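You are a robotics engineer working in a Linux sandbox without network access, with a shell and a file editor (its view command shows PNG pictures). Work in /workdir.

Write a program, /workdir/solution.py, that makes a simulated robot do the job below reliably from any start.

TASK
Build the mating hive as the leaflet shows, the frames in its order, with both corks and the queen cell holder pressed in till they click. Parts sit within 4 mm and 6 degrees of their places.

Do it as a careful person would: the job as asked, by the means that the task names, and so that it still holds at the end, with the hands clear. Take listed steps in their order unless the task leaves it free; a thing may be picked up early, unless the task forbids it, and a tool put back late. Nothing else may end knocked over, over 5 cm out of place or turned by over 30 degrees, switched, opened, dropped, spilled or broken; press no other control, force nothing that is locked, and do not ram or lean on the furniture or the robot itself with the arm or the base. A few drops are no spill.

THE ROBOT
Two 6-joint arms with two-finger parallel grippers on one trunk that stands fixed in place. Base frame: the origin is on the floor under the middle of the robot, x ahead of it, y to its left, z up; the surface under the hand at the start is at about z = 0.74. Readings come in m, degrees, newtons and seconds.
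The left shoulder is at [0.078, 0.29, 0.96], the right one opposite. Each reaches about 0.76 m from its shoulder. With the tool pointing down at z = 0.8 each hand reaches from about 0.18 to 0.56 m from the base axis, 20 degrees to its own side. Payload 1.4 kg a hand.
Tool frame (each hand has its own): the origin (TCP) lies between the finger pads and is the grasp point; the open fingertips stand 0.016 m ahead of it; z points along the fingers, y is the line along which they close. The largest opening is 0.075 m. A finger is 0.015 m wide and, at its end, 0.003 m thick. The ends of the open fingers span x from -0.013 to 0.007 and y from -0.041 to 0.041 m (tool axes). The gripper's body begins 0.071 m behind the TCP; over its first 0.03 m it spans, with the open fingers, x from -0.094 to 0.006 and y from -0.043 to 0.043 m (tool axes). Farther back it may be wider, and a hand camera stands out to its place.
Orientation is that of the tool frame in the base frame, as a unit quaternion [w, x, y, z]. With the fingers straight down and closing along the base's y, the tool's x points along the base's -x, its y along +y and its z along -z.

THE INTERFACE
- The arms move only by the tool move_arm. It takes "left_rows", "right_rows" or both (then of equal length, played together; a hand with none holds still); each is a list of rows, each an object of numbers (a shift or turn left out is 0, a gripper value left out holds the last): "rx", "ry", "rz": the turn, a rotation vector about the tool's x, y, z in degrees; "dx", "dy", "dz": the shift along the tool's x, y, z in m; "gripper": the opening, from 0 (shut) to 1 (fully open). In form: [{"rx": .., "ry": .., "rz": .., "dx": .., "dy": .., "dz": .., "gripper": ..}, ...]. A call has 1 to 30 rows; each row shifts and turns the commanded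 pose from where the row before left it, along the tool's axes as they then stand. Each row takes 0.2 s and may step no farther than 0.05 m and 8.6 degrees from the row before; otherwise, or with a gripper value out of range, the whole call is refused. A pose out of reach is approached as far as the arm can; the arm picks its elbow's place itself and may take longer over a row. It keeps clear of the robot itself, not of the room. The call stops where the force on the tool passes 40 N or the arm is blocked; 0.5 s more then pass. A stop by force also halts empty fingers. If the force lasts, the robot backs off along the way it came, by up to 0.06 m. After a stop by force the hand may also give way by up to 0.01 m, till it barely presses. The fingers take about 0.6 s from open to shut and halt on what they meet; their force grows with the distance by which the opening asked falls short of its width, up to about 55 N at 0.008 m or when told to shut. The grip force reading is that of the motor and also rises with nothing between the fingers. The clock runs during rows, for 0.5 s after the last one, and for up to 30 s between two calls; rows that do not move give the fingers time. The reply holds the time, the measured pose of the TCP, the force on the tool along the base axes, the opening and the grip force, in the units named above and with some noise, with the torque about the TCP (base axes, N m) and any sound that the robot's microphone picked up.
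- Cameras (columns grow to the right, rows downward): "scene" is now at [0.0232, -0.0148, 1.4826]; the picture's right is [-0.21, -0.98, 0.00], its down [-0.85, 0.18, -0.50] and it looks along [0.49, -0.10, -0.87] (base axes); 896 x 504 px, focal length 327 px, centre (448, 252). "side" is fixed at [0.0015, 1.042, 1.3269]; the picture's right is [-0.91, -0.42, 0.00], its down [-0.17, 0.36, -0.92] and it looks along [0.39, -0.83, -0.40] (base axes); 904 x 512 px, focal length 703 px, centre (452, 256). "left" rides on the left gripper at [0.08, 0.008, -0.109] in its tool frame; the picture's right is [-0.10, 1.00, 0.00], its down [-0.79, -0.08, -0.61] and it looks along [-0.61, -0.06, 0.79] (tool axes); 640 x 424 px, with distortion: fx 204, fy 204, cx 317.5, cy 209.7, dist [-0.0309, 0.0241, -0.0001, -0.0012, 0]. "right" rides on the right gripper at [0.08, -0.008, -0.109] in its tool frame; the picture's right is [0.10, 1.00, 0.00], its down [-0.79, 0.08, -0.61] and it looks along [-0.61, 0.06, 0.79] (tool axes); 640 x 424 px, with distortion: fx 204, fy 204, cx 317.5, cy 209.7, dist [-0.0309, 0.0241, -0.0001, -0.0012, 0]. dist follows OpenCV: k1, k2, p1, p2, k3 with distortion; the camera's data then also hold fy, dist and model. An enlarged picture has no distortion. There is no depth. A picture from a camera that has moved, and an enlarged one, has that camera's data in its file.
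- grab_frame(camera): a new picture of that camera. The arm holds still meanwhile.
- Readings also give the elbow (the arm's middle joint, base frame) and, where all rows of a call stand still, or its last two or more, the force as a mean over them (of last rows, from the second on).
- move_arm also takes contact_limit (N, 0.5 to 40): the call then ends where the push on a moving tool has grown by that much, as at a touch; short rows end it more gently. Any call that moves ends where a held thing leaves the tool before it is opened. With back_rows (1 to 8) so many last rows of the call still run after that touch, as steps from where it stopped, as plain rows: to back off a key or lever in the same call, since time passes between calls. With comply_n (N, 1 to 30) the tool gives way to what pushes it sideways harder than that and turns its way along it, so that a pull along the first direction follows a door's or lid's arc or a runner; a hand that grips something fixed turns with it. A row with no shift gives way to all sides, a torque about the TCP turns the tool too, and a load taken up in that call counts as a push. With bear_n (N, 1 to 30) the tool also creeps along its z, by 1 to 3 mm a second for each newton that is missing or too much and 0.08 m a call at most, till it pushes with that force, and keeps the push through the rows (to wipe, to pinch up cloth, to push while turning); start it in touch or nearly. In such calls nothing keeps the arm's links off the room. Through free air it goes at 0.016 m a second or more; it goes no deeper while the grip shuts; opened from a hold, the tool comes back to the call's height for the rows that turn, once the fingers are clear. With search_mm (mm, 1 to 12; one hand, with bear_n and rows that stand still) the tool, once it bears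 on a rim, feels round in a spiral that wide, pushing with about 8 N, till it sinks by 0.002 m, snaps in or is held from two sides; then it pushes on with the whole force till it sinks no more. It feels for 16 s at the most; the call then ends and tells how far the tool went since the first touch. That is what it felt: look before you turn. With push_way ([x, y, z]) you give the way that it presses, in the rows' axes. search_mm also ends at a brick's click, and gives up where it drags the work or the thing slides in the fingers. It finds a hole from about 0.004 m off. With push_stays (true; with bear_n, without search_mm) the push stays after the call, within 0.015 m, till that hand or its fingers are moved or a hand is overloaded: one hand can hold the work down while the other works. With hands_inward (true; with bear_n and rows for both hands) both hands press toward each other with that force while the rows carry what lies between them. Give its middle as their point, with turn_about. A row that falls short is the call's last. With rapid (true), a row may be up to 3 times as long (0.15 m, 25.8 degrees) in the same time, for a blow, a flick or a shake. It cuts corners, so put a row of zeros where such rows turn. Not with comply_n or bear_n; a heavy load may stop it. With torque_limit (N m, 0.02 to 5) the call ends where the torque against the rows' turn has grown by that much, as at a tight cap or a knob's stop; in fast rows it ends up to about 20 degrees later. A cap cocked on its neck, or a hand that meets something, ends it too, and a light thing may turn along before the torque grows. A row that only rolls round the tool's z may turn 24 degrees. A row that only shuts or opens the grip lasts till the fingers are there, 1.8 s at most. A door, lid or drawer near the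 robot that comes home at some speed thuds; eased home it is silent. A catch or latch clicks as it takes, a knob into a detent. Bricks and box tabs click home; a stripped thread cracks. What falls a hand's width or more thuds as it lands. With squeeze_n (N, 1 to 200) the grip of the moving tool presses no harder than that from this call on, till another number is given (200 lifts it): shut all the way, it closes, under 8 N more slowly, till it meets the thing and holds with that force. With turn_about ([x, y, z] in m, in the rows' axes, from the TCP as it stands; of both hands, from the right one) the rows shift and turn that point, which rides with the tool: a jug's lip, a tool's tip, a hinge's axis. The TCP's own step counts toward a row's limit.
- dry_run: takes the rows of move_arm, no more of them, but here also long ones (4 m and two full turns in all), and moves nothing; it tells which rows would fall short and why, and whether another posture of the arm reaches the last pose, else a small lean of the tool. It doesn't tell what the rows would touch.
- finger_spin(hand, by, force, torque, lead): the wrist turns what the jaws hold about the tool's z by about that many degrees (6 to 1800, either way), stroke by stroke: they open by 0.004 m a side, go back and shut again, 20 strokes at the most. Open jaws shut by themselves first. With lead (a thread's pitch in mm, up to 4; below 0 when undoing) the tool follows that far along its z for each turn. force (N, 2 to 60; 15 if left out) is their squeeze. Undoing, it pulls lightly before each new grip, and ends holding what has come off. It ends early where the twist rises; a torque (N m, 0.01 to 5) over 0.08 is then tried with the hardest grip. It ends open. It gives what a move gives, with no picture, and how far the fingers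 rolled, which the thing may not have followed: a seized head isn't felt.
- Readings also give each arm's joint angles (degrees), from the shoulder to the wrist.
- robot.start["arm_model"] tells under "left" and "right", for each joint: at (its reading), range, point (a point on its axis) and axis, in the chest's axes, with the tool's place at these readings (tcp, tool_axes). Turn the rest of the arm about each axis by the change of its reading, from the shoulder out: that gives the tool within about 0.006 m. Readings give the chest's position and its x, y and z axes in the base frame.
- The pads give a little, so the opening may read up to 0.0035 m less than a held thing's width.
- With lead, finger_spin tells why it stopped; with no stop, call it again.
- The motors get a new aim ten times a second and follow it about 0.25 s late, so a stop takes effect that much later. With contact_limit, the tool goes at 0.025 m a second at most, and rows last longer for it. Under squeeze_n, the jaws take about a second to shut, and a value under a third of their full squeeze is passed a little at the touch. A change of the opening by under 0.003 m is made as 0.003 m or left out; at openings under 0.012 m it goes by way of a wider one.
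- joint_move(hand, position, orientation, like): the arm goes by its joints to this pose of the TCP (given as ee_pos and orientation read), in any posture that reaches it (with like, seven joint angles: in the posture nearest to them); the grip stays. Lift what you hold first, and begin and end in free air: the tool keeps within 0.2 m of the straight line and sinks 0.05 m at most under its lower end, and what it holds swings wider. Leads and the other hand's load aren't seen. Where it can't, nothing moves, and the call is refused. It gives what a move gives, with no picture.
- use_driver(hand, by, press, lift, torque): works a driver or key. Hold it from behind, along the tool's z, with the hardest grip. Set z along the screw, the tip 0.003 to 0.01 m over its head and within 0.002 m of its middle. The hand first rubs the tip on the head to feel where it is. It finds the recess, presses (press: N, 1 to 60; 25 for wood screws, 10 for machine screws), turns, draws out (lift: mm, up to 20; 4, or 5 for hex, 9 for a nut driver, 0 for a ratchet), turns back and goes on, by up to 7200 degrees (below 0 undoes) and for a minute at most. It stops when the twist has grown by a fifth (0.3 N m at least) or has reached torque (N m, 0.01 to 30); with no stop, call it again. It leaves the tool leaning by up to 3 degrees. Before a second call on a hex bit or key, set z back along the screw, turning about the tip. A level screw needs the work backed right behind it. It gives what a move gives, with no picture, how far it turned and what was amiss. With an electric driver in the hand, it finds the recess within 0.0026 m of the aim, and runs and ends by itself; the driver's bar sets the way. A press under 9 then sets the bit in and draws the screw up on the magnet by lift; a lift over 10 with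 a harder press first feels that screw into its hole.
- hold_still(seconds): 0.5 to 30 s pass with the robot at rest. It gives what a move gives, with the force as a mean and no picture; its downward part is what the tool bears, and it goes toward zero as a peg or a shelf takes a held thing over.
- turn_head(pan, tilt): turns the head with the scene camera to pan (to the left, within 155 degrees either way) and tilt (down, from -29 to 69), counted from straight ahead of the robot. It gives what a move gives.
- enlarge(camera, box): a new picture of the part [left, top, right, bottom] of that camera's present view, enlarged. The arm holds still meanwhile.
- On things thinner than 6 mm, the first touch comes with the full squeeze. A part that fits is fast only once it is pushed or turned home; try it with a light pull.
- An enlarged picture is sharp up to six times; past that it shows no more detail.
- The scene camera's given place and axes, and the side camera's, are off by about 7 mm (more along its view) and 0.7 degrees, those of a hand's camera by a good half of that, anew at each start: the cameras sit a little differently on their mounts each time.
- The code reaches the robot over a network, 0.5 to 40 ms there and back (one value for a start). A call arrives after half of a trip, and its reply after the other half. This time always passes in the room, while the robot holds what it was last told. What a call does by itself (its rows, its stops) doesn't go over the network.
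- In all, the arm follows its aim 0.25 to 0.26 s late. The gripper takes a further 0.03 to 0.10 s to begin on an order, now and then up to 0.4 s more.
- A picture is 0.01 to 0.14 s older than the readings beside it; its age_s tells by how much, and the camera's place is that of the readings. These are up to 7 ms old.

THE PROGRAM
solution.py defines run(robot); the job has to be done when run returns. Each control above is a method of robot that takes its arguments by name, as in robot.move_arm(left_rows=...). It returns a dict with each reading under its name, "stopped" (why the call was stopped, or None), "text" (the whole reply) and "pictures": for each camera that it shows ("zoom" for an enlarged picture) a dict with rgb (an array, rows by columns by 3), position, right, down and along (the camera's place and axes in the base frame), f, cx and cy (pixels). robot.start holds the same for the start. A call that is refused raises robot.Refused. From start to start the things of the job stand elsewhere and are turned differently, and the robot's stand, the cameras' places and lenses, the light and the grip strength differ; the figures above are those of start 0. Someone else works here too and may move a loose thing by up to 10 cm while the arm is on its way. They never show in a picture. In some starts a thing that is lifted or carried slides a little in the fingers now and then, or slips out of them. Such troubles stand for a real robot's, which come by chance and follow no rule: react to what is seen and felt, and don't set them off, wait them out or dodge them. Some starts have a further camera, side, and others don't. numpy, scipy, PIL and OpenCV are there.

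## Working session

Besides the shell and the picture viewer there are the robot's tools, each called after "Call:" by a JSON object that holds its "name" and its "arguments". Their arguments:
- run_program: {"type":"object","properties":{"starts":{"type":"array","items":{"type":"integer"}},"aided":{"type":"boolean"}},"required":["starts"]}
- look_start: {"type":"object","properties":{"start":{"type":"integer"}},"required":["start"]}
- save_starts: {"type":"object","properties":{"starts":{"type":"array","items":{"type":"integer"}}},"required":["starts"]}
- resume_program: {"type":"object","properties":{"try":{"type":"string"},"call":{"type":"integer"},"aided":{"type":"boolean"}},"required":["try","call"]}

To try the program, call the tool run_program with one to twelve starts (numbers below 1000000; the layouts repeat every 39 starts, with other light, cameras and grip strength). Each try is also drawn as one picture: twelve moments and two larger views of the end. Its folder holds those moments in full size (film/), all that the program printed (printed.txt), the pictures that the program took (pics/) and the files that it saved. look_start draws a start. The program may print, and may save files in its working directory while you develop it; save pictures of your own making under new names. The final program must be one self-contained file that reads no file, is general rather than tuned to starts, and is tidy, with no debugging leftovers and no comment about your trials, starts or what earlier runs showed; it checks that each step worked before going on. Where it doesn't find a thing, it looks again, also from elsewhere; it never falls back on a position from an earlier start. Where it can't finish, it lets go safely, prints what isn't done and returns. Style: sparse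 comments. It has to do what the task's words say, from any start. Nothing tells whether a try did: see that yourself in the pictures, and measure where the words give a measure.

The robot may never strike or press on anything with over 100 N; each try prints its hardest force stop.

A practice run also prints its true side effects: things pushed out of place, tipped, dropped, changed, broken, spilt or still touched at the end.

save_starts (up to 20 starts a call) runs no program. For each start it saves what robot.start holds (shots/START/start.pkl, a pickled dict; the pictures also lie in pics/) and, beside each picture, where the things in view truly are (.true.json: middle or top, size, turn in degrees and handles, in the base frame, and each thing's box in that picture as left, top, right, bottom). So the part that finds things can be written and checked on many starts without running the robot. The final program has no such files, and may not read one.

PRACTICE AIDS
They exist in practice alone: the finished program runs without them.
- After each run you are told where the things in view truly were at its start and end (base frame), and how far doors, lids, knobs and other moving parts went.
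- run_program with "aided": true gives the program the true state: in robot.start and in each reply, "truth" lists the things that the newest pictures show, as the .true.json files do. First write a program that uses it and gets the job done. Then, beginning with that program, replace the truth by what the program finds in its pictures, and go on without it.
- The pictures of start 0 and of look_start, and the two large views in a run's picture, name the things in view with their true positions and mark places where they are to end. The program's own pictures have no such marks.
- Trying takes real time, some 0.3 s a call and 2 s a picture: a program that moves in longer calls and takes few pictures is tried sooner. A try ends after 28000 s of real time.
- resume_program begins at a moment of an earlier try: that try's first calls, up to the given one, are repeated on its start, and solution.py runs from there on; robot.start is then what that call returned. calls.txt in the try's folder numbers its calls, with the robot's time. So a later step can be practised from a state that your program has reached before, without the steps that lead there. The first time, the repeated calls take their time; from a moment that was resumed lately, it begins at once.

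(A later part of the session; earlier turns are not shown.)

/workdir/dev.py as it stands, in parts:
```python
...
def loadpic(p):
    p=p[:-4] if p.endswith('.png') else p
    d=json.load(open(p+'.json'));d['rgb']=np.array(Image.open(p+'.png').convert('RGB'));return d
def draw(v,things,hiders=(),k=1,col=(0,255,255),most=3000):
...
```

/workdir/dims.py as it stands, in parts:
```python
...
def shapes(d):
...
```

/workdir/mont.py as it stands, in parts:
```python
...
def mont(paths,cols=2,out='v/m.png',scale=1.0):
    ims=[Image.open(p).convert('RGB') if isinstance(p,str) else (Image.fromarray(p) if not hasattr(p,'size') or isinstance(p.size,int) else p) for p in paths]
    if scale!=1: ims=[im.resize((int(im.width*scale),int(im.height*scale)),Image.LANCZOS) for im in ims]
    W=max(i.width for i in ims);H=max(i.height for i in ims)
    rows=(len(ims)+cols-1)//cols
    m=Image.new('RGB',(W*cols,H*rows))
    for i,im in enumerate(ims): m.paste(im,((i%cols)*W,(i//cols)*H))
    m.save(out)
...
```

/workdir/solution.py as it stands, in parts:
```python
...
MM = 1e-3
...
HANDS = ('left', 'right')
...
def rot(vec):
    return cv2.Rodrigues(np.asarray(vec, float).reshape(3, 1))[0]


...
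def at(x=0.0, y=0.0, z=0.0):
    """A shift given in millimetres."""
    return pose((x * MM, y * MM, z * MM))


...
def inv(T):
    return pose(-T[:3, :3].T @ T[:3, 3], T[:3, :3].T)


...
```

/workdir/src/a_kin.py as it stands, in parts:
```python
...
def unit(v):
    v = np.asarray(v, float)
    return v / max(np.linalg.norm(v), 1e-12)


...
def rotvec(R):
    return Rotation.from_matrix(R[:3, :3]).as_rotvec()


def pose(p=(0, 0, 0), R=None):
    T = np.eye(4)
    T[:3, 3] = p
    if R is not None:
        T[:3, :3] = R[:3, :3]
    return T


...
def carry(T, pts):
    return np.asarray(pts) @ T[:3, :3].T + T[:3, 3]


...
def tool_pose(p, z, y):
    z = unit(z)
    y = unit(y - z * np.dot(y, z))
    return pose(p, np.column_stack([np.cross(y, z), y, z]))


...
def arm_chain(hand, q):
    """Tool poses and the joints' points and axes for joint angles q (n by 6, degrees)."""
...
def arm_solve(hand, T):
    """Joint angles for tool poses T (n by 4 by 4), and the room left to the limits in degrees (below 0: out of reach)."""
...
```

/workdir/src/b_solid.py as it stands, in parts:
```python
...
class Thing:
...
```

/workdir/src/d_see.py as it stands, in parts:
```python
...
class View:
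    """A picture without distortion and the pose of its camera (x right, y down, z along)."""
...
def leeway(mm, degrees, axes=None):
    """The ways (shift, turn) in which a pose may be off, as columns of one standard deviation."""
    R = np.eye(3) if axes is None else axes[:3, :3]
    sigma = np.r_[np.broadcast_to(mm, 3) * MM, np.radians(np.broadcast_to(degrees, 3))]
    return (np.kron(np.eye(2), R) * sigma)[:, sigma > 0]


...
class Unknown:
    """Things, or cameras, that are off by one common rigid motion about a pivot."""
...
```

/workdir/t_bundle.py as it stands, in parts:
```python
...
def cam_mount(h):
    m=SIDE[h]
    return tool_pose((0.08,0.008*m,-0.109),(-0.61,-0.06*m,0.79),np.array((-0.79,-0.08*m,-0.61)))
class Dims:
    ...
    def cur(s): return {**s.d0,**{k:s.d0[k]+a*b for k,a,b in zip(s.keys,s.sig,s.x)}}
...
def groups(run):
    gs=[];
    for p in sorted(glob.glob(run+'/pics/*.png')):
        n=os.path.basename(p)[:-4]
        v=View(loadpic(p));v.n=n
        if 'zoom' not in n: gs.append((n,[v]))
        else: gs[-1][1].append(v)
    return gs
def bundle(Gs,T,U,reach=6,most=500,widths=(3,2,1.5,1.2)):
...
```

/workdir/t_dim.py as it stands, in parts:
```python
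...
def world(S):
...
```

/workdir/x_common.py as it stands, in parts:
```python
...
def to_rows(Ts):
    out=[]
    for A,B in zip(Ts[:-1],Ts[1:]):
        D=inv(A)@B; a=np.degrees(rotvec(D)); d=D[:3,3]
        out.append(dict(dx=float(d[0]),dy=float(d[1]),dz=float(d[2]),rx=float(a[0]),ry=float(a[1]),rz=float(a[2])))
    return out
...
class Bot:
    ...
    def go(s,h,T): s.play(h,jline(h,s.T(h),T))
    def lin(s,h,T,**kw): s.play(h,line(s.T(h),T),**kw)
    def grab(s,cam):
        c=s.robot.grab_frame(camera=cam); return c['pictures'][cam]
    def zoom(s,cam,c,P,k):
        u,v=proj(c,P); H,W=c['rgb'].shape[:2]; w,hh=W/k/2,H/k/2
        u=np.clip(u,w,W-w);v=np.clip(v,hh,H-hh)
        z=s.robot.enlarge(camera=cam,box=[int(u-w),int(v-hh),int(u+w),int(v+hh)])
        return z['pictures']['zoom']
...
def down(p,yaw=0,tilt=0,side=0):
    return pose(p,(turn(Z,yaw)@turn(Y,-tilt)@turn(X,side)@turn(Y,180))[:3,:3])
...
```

View /workdir/v/m.png

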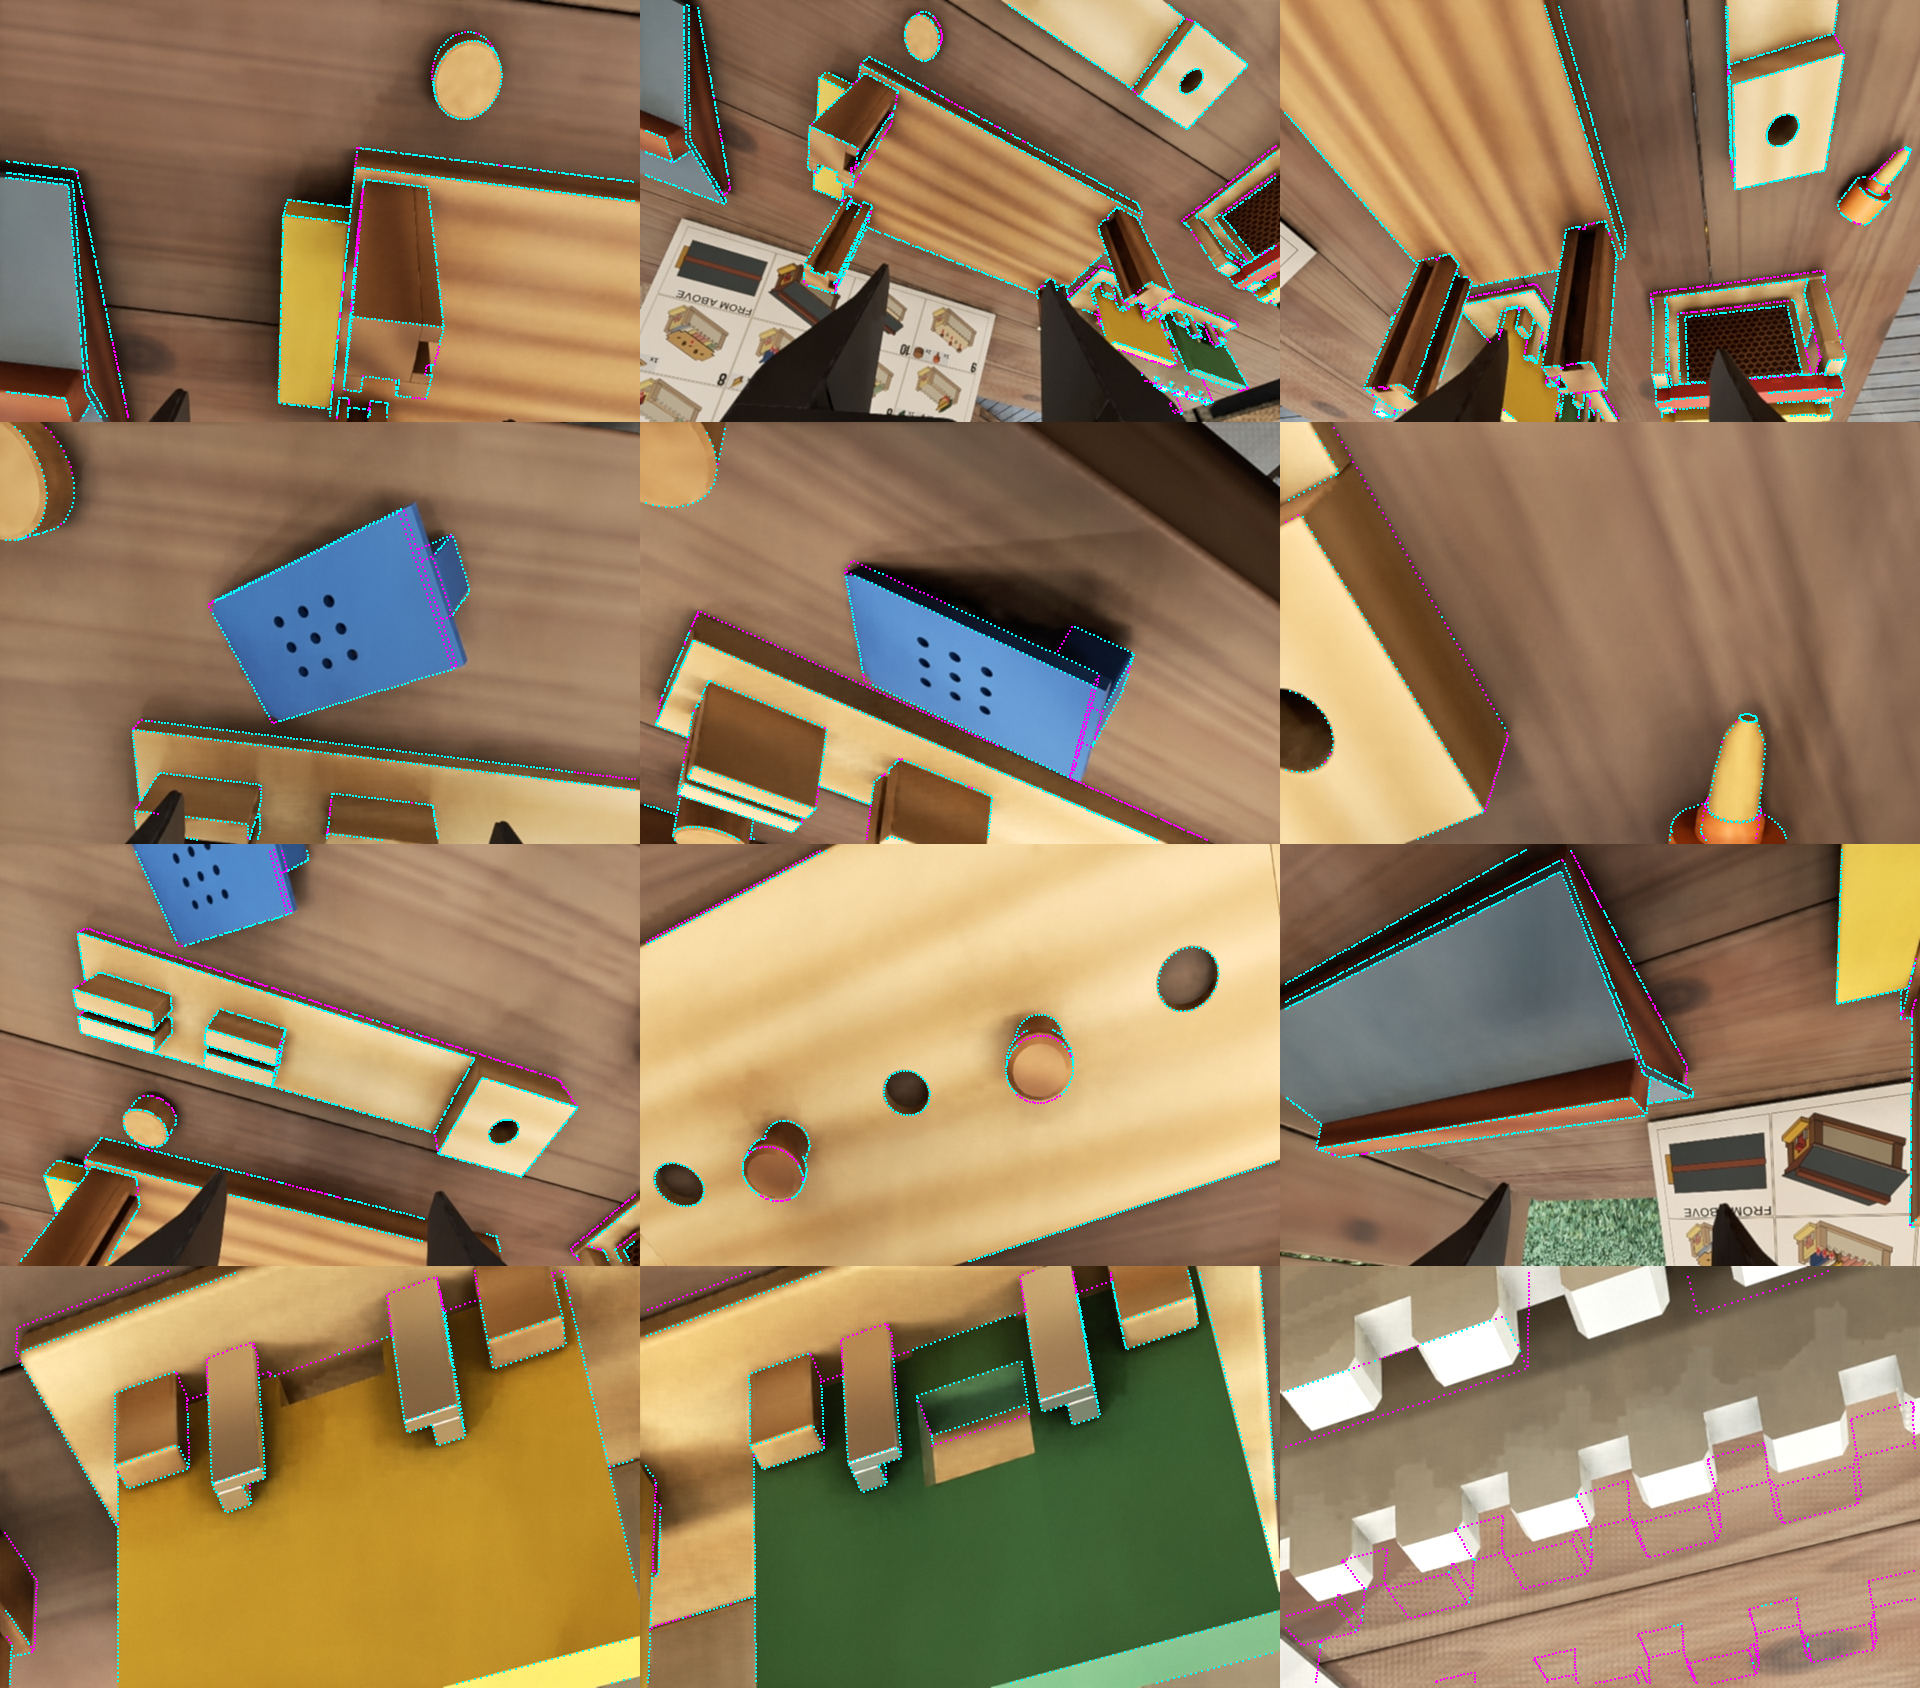

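```bash
cd /workdir; cat > t_b2.py <<'EOF'
exec(open('t_bundle.py').read().split("if __name__")[0])
d,Ts,C=pickle.load(open('b0.pkl','rb'))
d.update(g1=51.4,g2=62.7,gdx=114.7,sh=62,hz1=62,hz0=46,ez=9,vz1=38,vz0=14,wc=2,kkd=15,qn=13.4,nc=1.5,bz=24,tw=44,swd=156,oe=24,ot=4)
W=world(shapes(d))
for n in W: W[n].T=Ts[n]
for n in ('es','vs'): W[n].T=W[n].T@at(0,0,0)
T=list(W.values())
V=[View(loadpic('runs/002_start0/pics/%03d_zoom'%i)) for i in range(9,16)]
for v in V: v.T=C['scene']@v.told
Gs=[('scene',V,[])]
C['096_left']=C['090_left']
for n,vs in groups('runs/004_start0'):
    if n not in C: continue
    h=n[4:]
    for v in vs: v.T=C[n]@v.told
    hid=[Thing('g',G,vs[0].T@inv(cam_mount(h)))] if h in HANDS else []
    if n in('096_left','006_side'):
        for lw,vv in ((leeway(4,1),vs[:2] if hid else vs),(leeway(1,.2),vs)): fit(vv,T,hid,[Unknown(vs+hid,vs[0].T[:3,3],lw)])
    Gs.append((n,vs[1:],hid))
dm=Dims(d,T,{**{k:1.5 for k in D},**{k:0 for k in 'wl wt wh el sw fl fh cl cw ol ow oh rpitch ex wy1 wy2 wrz kh ft gw pitch'.split()}})
U=[dm]+[Unknown(vs+hid,vs[0].T[:3,3],leeway(5,1)) for n,vs,hid in Gs]
for n,o in W.items():
    lw=leeway((3,3,0),(0,0,1))
    if n in ('es','vs','holder'): lw=leeway(3,5)
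    if n[0]=='f' or n in('s1','s2','ent','vent'): lw=leeway((.6,.6,0.1),(0.2,0.2,0.3))
    if n[0]=='c' and n!='crown': lw=leeway((3,3,0),0)
    U.append(Unknown([o],o.centre,lw))
for it in range(6):
    bundle(Gs,T,U,reach=(10,10,8,8,6,6)[it],most=1000,widths=((5,4,3),(4,3,2),(3,2),(3,2,1.5),(2,1.5,1.2),(1.5,1.2))[it])
print(' '.join('%s=%.1f%s'%(k,dm.cur()[k],'?' if s>0.3 else '') for k,s in zip(dm.keys,dm.sd)))
for n in('es','vs','holder'): print(n,W[n].T[:3,3]*1000,W[n].T[:3,2])
pickle.dump((dm.cur(),{n:o.T for n,o in W.items()},{n:vs[0].T@inv(vs[0].told) for n,vs,h in Gs}),open('b1.pkl','wb'))
im={v.n:draw(v,T,hid)[:424,:640] for n,vs,hid in Gs[1:] for v in vs}
mont([im['%03d_zoom'%i] for i in (32,43,55,98,107,112,8,9,11)],3)
# joint offsets
from scipy.optimize import least_squares
for h in HANDS:
    obs=[(vs[0].told,vs[0].T,n) for n,vs,hid in Gs if n.endswith(h)]
    Mo=cam_mount(h)
    q=arm_solve(h,[t@inv(Mo) for t,_,_ in obs])[0]
    def res(x):
        Tt=arm_chain(h,q+x[:6])[0]@Mo@pose(x[6:9]*MM,rot(np.radians(x[9:12])))
        return np.array([np.r_[(a[:3,3]-b[:3,3])*1000,np.degrees(rotvec(a@inv(b)))*4] for a,(_,b,_) in zip(Tt,obs)])
    s=least_squares(lambda x:np.r_[res(x).ravel(),x[:6]/3,x[6:9]/3,x[9:]/0.3],np.zeros(12))
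    print(h,s.x);print(np.c_[res(s.x)/[1,1,1,4,4,4],q.round(0)])
EOF
python3 t_b2.py
```

```text
Traceback (most recent call last):
  File "/workdir/t_b2.py", line 1, in <module>
    exec(open('t_bundle.py').read().split("if __name__")[0])
    ~~~~^^^^^^^^^^^^^^^^^^^^^^^^^^^^^^^^^^^^^^^^^^^^^^^^^^^^
  File "<string>", line 1
    exec(open('t_dim.py').read().split("
                                       ^
SyntaxError: unterminated string literal (detected at line 1)
```

View /workdir/v/m.png

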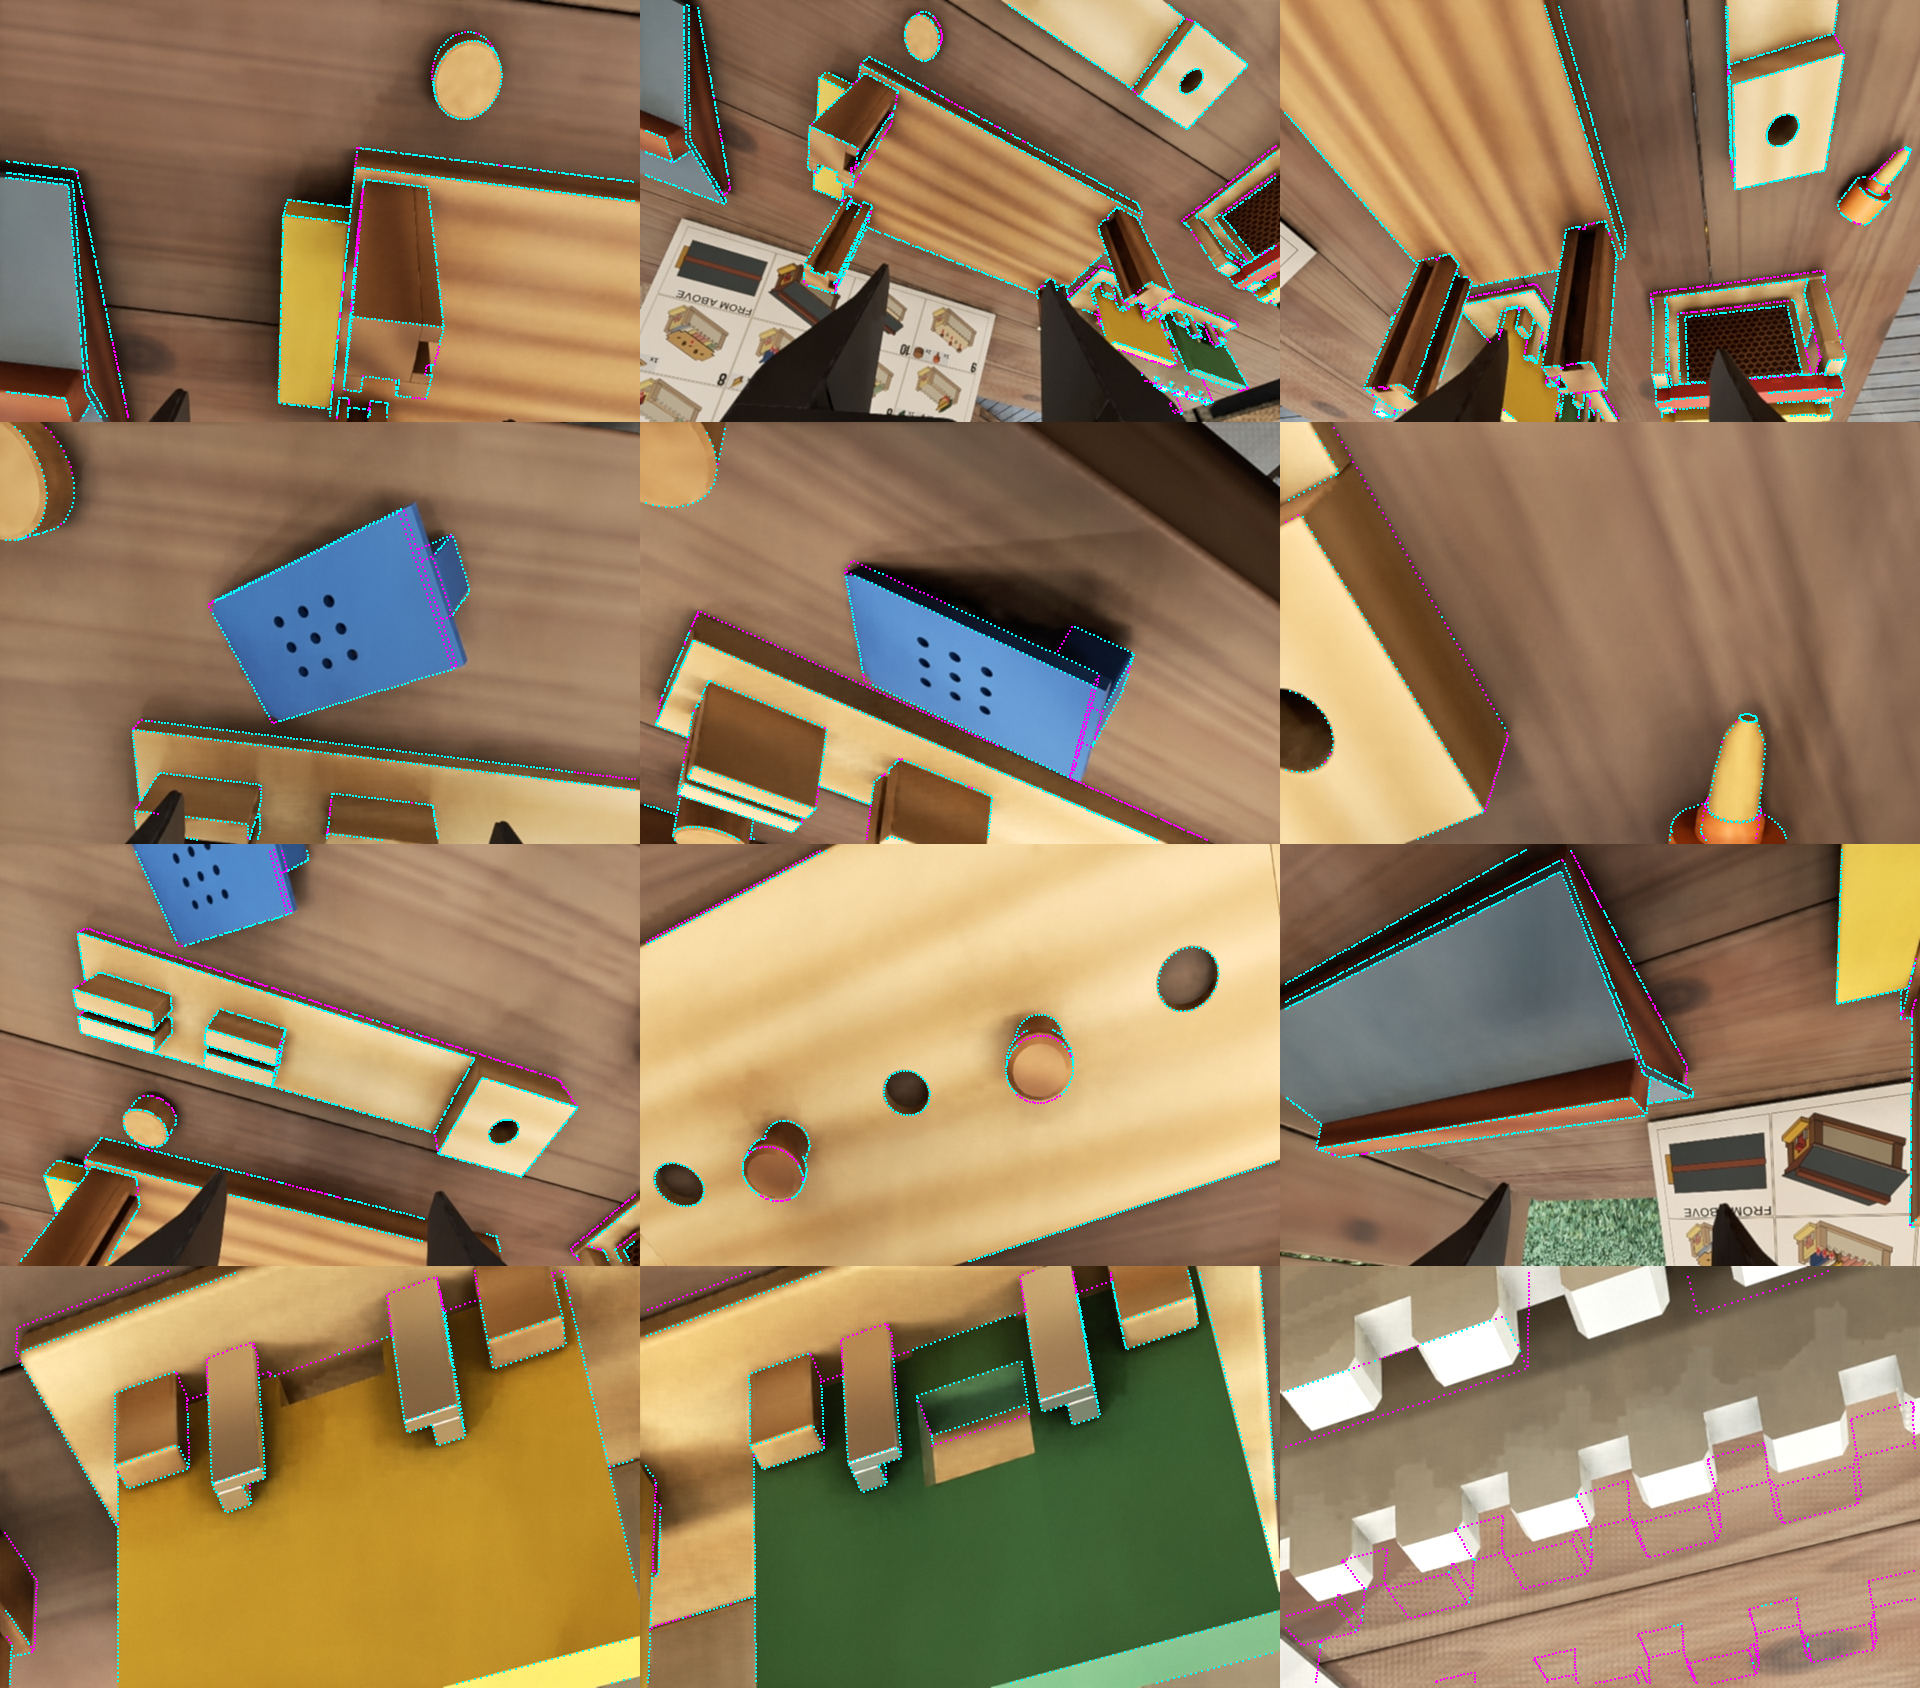

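```bash
cd /workdir; sed -i '1s/.*/exec(open("t_bundle.py").read().split("\\nif __name__")[0])/' t_b2.py; python3 t_b2.py
```

```text
bl=280.0 bw=143.6 bz=23.3 pox=136.0 pix=110.1 poy=67.7 piy=42.1 pz=128.1 g1=51.3 g2=62.5 gdx=116.1 e1=119.4 e2=130.7 edy=48.0 ll=167.9 lw=100.2 lz=23.7 lz0=7.5 wc=-0.1 nw=11.3 nz=79.9 nc=1.0 ncz=2.7 r1=18.8 r2=24.1 r3=14.0 rg=4.8 ro=7.4 rz=35.7 ew=25.9? ez=2.1 vw=22.1 vz0=13.9 vz1=39.9 st=3.0 sh=61.5 hw=13.6 hd=16.9 hz0=46.1 hz1=61.2 fb=101.8 lt=10.2 fz=67.9 fw=88.0 fs=14.7 fsb=6.0 dw=87.7 dt=8.6 gl=83.9 gz=79.8 rl=295.8 rwd=127.9 rbz=6.5 rp1=132.6 rp2=148.1 ry1=52.0 ry2=62.0 rrz=79.8 rr0=66.6 rbl=17.7 rbh=83.9 wrl=243.6 wr0=-26.8 wr1=117.0 bk0=31.2 bk1=44.9 bkt=6.1 bkz=29.5 bkg=5.8 sb0=50.0? sb1=69.0 tl=235.0 tw=44.0 tz=7.9 tb=50.0 tbz=27.9 th=14.2 ts1=40.5 ts2=94.6 tsl=31.6 tso=8.9 tsi=1.8 tsz=31.9 cl2=218.0 cw2=81.7 ct=6.4 kx=41.9 kd=13.6 kD=17.9 kz=21.7 hx=84.1 hD=16.0 hC=13.7 oe=22.9 ot=5.0 oa=53.4 orw=19.7 sl=287.3 swd=161.5 orl=297.2 kkD=24.1 kkd=12.3 kk0=5.7 kk1=20.8 qD=21.6 q1=15.4 qn=10.7 q2=21.0 qc=9.7 q3=38.4 qt=2.8 q4=34.0
es [ 411.74 -403.71  740.39] [-0.59  0.71  0.38]
vs [ 332.71 -238.35  740.99] [-0.48  0.79  0.37]
holder [327.44   7.43 750.76] [ 0.48  0.88 -0.01]
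left [ 0.15 -1.69  1.97 -3.14  0.58 -1.48 -6.61 -3.99 -0.88  0.12  0.11  0.28]
[[   0.7     0.39   -0.03   -0.06   -0.15    0.07   25.     41.     64.     50.     96.     14.  ]
 [  -0.19   -0.08   -1.78   -0.06   -0.14    0.08   11.     31.     81.     43.     91.      1.  ]
 [   3.12   -2.01    3.98    0.39    0.28   -0.07   16.     60.     30.     62.     93.      5.  ]
 [  -0.02   -1.16    3.25   -0.08    0.03   -0.15   21.     42.     64.     75.     90.     21.  ]
 [  -0.52    1.48   -0.86    0.04    0.01    0.15   26.     19.     99.     53.     94.     26.  ]
 [   1.22    2.     -3.67   -0.21    0.43   -0.08  -25.     21.     93.     76.     57.   -108.  ]]
right [ 1.01  1.27 -1.46  1.19  2.85  0.76 -0.3   3.1  -0.38  0.26 -0.13 -0.09]
[[ -0.96  -0.85  -1.04  -0.2    0.08  -0.02   3.    34.    72.    64.    90.     3.  ]
 [ -1.37  -0.31   0.4    0.15  -0.02   0.02  17.    31.    69.    65.    89.    -2.  ]
 [  0.37  -0.63  -0.8    0.08  -0.07  -0.12  11.    20.    98.    49.   111.    59.  ]
 [ -1.91   1.98  -0.29   0.4    0.1    0.31  29.    31.    82.    48.    74.   -38.  ]
 [ -1.78  -0.13  -0.7    0.18  -0.02   0.06  16.    28.   111.    41.    90.    16.  ]
 [ -0.61  -0.12   4.49   0.07   0.14  -0.06  14.   -26.   165.    -0.    80.   -11.  ]
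 [ -2.7   -3.32  -1.16  -0.23  -0.12   0.   -10.    41.    90.    49.    90.   -10.  ]
 [  0.38   0.17   0.69   0.02  -0.08   0.09   8.     2.   144.     6.   127.    49.  ]
 [ -3.66   4.22   1.42  -0.15   0.14  -0.28  47.    33.    98.    40.    87.   -12.  ]
 [ -0.85   0.68   0.31   0.2    0.17  -0.07  26.    23.   105.    42.    93.    16.  ]
 [ -1.04  -3.83  -0.83  -0.58   0.24   0.28 -39.    36.    78.    57.    87.   -19.  ]
 [  0.63  -1.51  -0.37  -0.05  -0.12   0.09  -5.    17.   114.     6.   108.    18.  ]]
```

View /workdir/v/m.png

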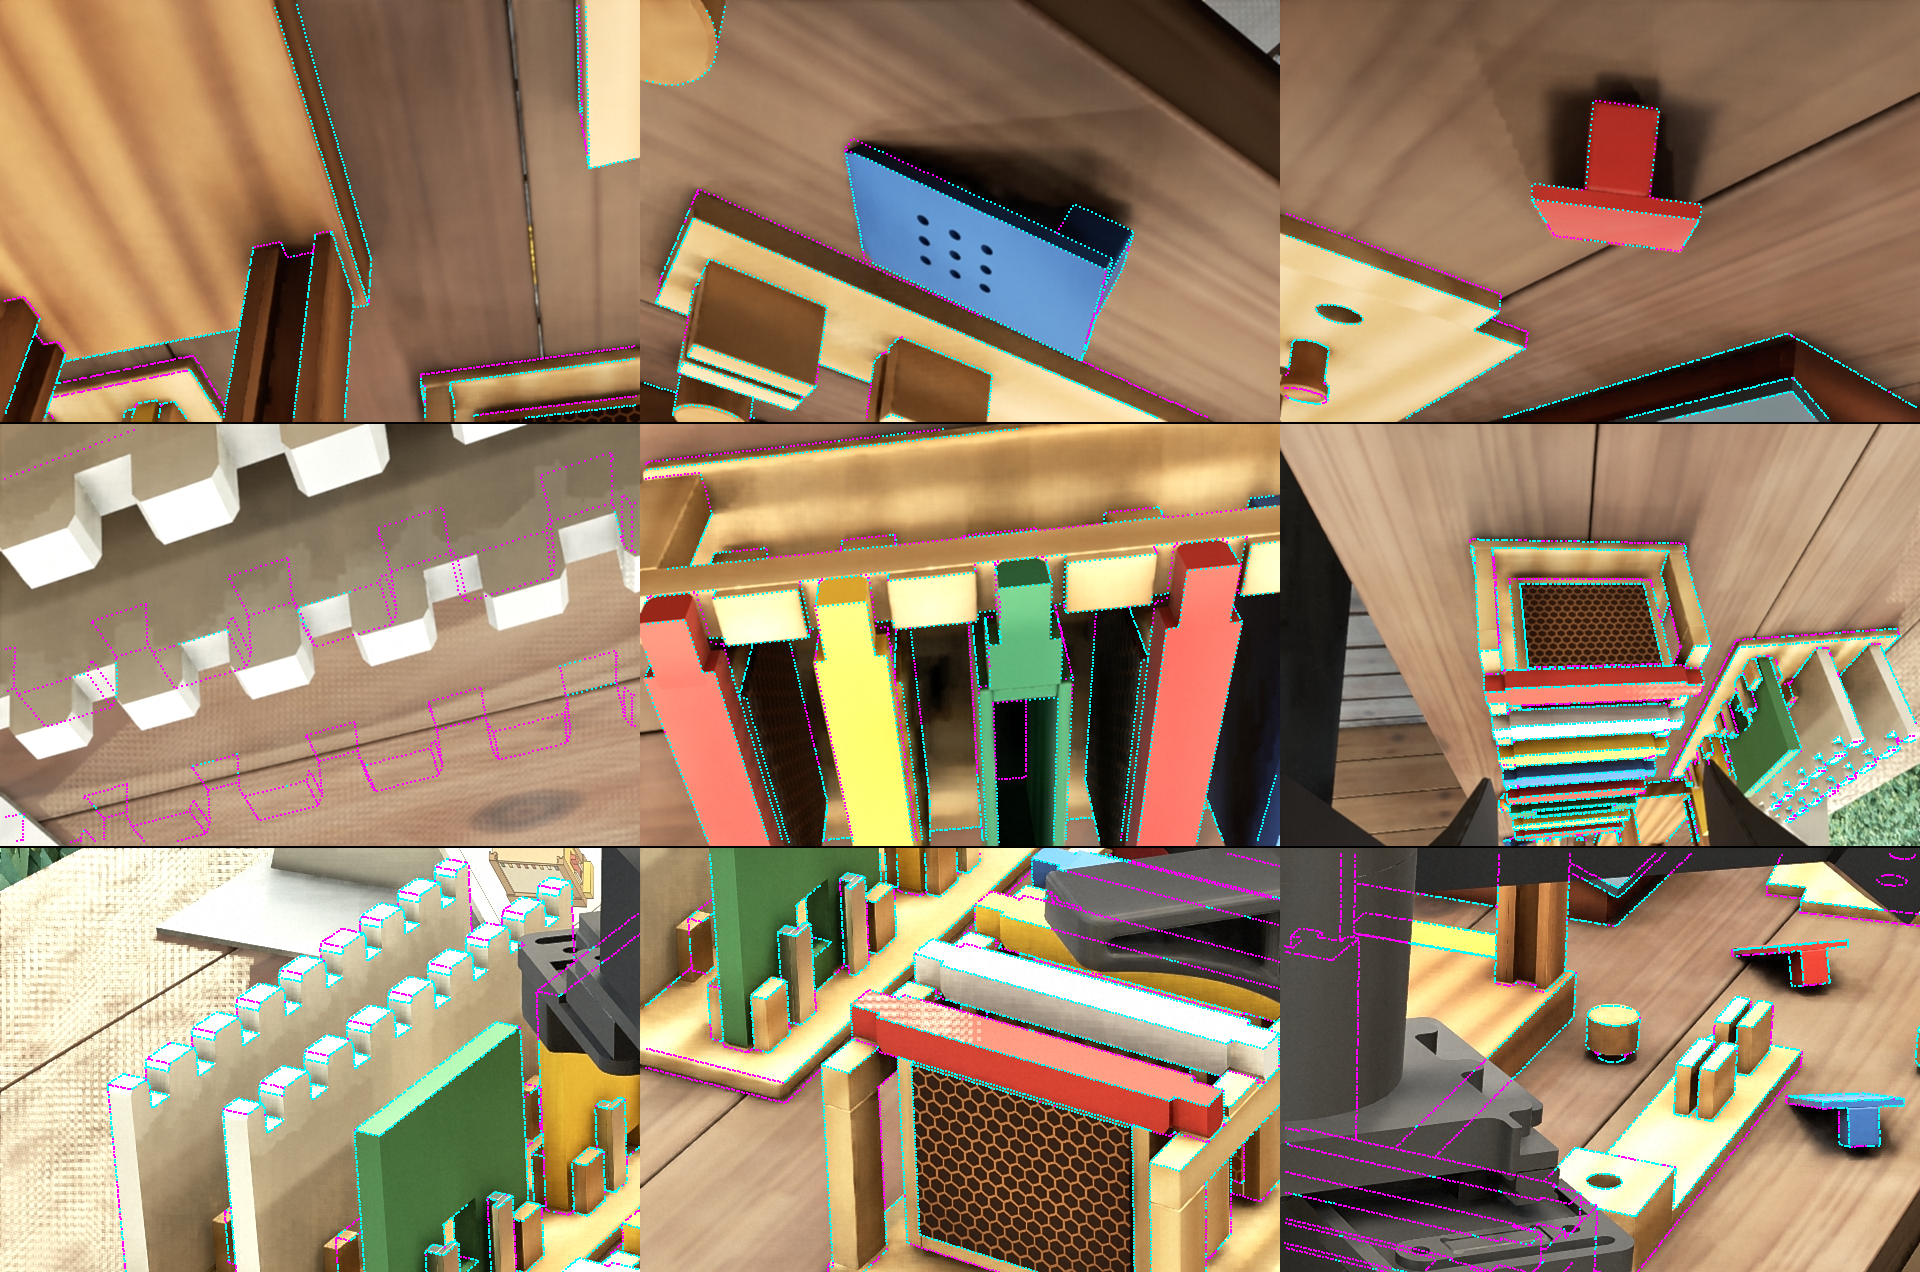

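```bash
cd /workdir
cat > x2.py <<'EOF'
PARK={'left':down((0.22,0.52,1.0),50),'right':down((0.2,-0.5,1.0),-50)}
CAM=np.array([0.035,-0.011,1.496])
def poses():
    p=np.array([0.36,0.02,1.02]);d=unit(p-CAM);z=unit(np.cross(d,np.cross(-Y,d)))
    x=np.cross(d,z)
    return [tool_pose(p,z,d*np.sign(-np.cross(d,z)[2])*-1),tool_pose(p,z,x),tool_pose(p,z,-x)]
def run(robot):
    b=Bot(robot)
    b.go('right',PARK['right'])
    b.r=robot.turn_head(pan=0,tilt=55)
    for T in poses():
        if arm_solve('left',T)[1][0]<0: continue
        b.go('left',T)
        for g in (0.5,):
            b.r=robot.move_arm(left_rows=[dict(gripper=g)]);print(b.r['left_gripper_width'],b.r['left_ee_pos'],b.r['left_orientation'])
            c=b.grab('scene');b.zoom('scene',c,carry(T,[-0.02,0,-0.12]),2.2);b.zoom('scene',c,carry(T,[-0.01,0,-0.025]),6)
    b.go('left',down((0.30,0.15,0.95)))
    for g in (1,0.5,0.2):
        b.r=robot.move_arm(left_rows=[dict(gripper=g)]);print(b.r['left_gripper_width'])
        robot.enlarge(camera='left',box=[210,110,430,256])
    # hand to hand distances
    for name,L,R in (('parallel tips',lambda s:tool_pose((0.33,s,0.98),-Y,Z),lambda s:tool_pose((0.33,-s,0.98),Y,Z)),
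                     ('V cams in',lambda s:tool_pose((0.33,s,0.95),(0,-0.64,-0.77),-X),lambda s:tool_pose((0.33,-s,0.95),(0,0.64,-0.77),X)),
                     ('V side',lambda s:tool_pose((0.33,s,0.95),(0,-0.64,-0.77),Y),lambda s:tool_pose((0.33,-s,0.95),(0,0.64,-0.77),Y))):
        if arm_solve('left',L(0.1))[1][0]<0 or arm_solve('right',R(0.1))[1][0]<0: print('skip',name,arm_solve('left',L(0.1)),arm_solve('right',R(0.1)));continue
        b.go('left',L(0.12));b.go('right',R(0.12))
        for s in (0.08,0.05,0.035,0.02,0.01,0.0):
            r=robot.dry_run(left_rows=to_rows([b.T('left'),L(s)]),right_rows=to_rows([b.T('right'),R(s)]))
            print(name,s,r['text'][:330].replace('\n',' '))
    b.go('left',PARK['left'])
    # push on a post
    b.r=robot.move_arm(right_rows=[dict(gripper=0)])
    b.go('right',down((0.42,-0.26,0.93),0,15));b.lin('right',down((0.445,-0.26,0.85),0,15))
    c=b.grab('scene');b.zoom('scene',c,(0.54,-0.14,0.78),5)
    b.lin('right',down((0.49,-0.26,0.85),0,15),contact_limit=12);print(b.r['text'])
    b.zoom('scene',c,(0.54,-0.14,0.78),5)
    b.r=robot.move_arm(right_rows=[dict(dx=0)]*3);print(b.r['right_ee_pos'],b.r['right_contact_force'])
    b.r=robot.move_arm(right_rows=[dict(dx=0.02)]);print(b.r['right_ee_pos'],b.r['right_contact_force'])
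EOF
cat src/a_kin.py x_common.py x2.py > solution.py; python3 -c "
exec(open('solution.py').read())
for T in poses(): print(T[:3,:3].T,arm_solve('left',T))"
```

```text
[[ 0.8259 -0.      0.5639]
 [-0.5631 -0.0537  0.8247]
 [ 0.0303 -0.9986 -0.0444]] (array([[  23.7763,   10.5521,  149.316 ,  -63.9829,   25.6314, -129.6723]]), array([-11.6723]))
[[-0.5631 -0.0537  0.8247]
 [-0.8259  0.     -0.5639]
 [ 0.0303 -0.9986 -0.0444]] (array([[ 19.2371,  21.8133, 136.2692, -61.0119,  21.1208, 139.0373]]), array([-21.0373]))
[[ 0.5631  0.0537 -0.8247]
 [ 0.8259 -0.      0.5639]
 [ 0.0303 -0.9986 -0.0444]] (array([[ 23.2895,  -0.0589, 141.0504, -45.0001,  25.1472, -39.7898]]), array([23.1472]))
```

Call:
{"name": "run_program", "arguments": {"starts": [0], "aided": true}}

```text
start 0: the program ran to its end; ended at 54 s after 49 calls; force stops 0; side effects: none; picture: runs/005_start0/film.png
truly, at the start (base frame, m): side wall middle [0.623, 0.151, 0.794], turned -88.0 degrees; side wall middle [0.671, 0.153, 0.794], turned -88.0 degrees; entrance wall middle [0.571, 0.088, 0.794], turned -88.0 degrees; entrance slide middle [0.391, -0.379, 0.744], turned -140.0 degrees; vent wall middle [0.567, 0.212, 0.794], turned -88.0 degrees; vent slide middle [0.316, -0.211, 0.744], turned -149.0 degrees; frame feeder middle [0.402, 0.154, 0.792], turned -92.0 degrees; honey frame middle [0.406, 0.262, 0.792], turned -92.0 degrees; dark comb frame middle [0.399, 0.082, 0.792], turned -92.0 degrees; dark comb frame middle [0.408, 0.334, 0.792], turned -92.0 degrees; dark comb frame middle [0.403, 0.19, 0.792], turned -92.0 degrees; honey frame middle [0.4, 0.118, 0.792], turned -92.0 degrees; wax sheet frame middle [0.407, 0.298, 0.792], turned -92.0 degrees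; dummy board middle [0.404, 0.226, 0.792], turned -92.0 degrees; crown board middle [0.387, -0.598, 0.753], turned 98.0 degrees; hive roof middle [0.572, -0.547, 0.776], turned -90.0 degrees
truly, at the end (base frame, m): side wall middle [0.623, 0.151, 0.794], turned -88.0 degrees; side wall middle [0.671, 0.153, 0.794], turned -88.0 degrees; entrance wall middle [0.571, 0.088, 0.794], turned -88.0 degrees; entrance slide middle [0.391, -0.379, 0.744], turned -140.0 degrees; vent wall middle [0.567, 0.212, 0.794], turned -88.0 degrees; vent slide middle [0.316, -0.211, 0.744], turned -149.0 degrees; frame feeder middle [0.402, 0.154, 0.792], turned -92.0 degrees; honey frame middle [0.406, 0.262, 0.792], turned -92.0 degrees; dark comb frame middle [0.399, 0.082, 0.792], turned -92.0 degrees; dark comb frame middle [0.408, 0.334, 0.792], turned -92.0 degrees; dark comb frame middle [0.403, 0.19, 0.792], turned -92.0 degrees; honey frame middle [0.4, 0.118, 0.792], turned -92.0 degrees; wax sheet frame middle [0.407, 0.298, 0.792], turned -92.0 degrees; dummy board middle [0.404, 0.226, 0.792], turned -92.0 degrees; crown board middle [0.387, -0.598, 0.753], turned 98.0 degrees; hive roof middle [0.572, -0.547, 0.776], turned -90.0 degrees
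 0.039 m and 1.0 degrees; no clear posture reaches the last pose from here; it does with the tool turned by [-11.0, 8.0, -7.0] degrees about the base axes) right hand would fall short: row 1 (row 1: joint 6 at its end (1 is at the should
V cams in 0.0 left hand would fall short: row 1 (row 1: joint 6 at its end (1 is at the shoulder); short by 0.048 m and 0.0 degrees; no clear posture reaches the last pose from here; it does with the tool turned by [0.0, 12.0, -10.0] degrees about the base axes) right hand would fall short: row 1 (row 1: joint 6 at its end (1 is at the should
left err mm [ 0.1  0.3 -1.6] deg [0.22 0.7  0.6 ] F [0.8, -0.7, 0.4] t 40.9
right err mm [-0.9  1.5 -2.3] deg [-0.22  0.33 -0.25] F [-1.4, 0.3, 1.0] t 43.6
V side 0.08 every row is in reach
V side 0.05 every row is in reach
V side 0.035 every row is in reach
V side 0.02 every row is in reach
V side 0.01 every row is in reach
V side 0.0 every row is in reach
left err mm [2.5 1.6 0. ] deg [ 0.34 -0.73 -0.1 ] F [-2.5, -3.1, -1.9] t 46.3
right err mm [2.  1.9 2.4] deg [-0.01 -0.17  0.11] F [-2.4, 0.0, -0.9] t 49.3
right err mm [-1.4 -2.6 -0.4] deg [-0.2   0.05 -0.26] F [0.4, -0.1, 1.5] t 50.4
STOP stopped in row 2 (right hand): the force on the tool changed by as much as was asked; the commanded pose now lies on the row's line, as far along as the tool got
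right err mm [-45.3  -3.4  -1.6] deg [-0.91  4.22 -0.12] F [6.3, 0.9, -1.0] t 52.1
clock: 52.1
left_ee_pos: [0.2227, 0.5219, 1.0]
left_orientation: [0.007, -0.422, 0.907, 0.0]
left_contact_force: [0.4, -0.3, -0.4]
left_wrist_torque: [0.02, -0.01, -0.02]
left_gripper_width: 0.0149
left_grasp_force: 0.1
left_joint angles: [-53.4, 9.7, 0.0, 89.3, 80.2, 89.7, -3.5]
left_elbow: [0.0982, 0.3521, 1.22]
right_ee_pos: [0.4447, -0.2634, 0.8484]
right_orientation: [0.094, 0.0, 0.996, -0.008]
right_contact_force: [6.3, 0.9, -1.0]
right_wrist_torque: [-0.04, 0.06, 0.0]
right_gripper_width: 0.0
right_grasp_force: 37.8
right_joint angles: [5.6, 29.9, 0.0, 96.2, 43.2, 92.0, 5.4]
right_elbow: [0.211, -0.285, 1.189]
right joints allow a turn about the tool's z of: [110.0, -130.0]
chest position: [0.0001, -0.0001, 0.9599]
chest axes: [[1.0, 0.0, 0.0], [0.0, 1.0, 0.0], [0.0, 0.0, 1.0]]
head pan, tilt: [0.0, 55.0]
stopped in row 2 (right hand): the force on the tool changed by as much as was asked; the commanded pose now lies on the row's line, as far along as the tool got
[0.4447, -0.2633, 0.8482] [3.6, 1.3, -0.9]
[0.4263, -0.2642, 0.8443] [4.4, 0.2, 0.0]
```

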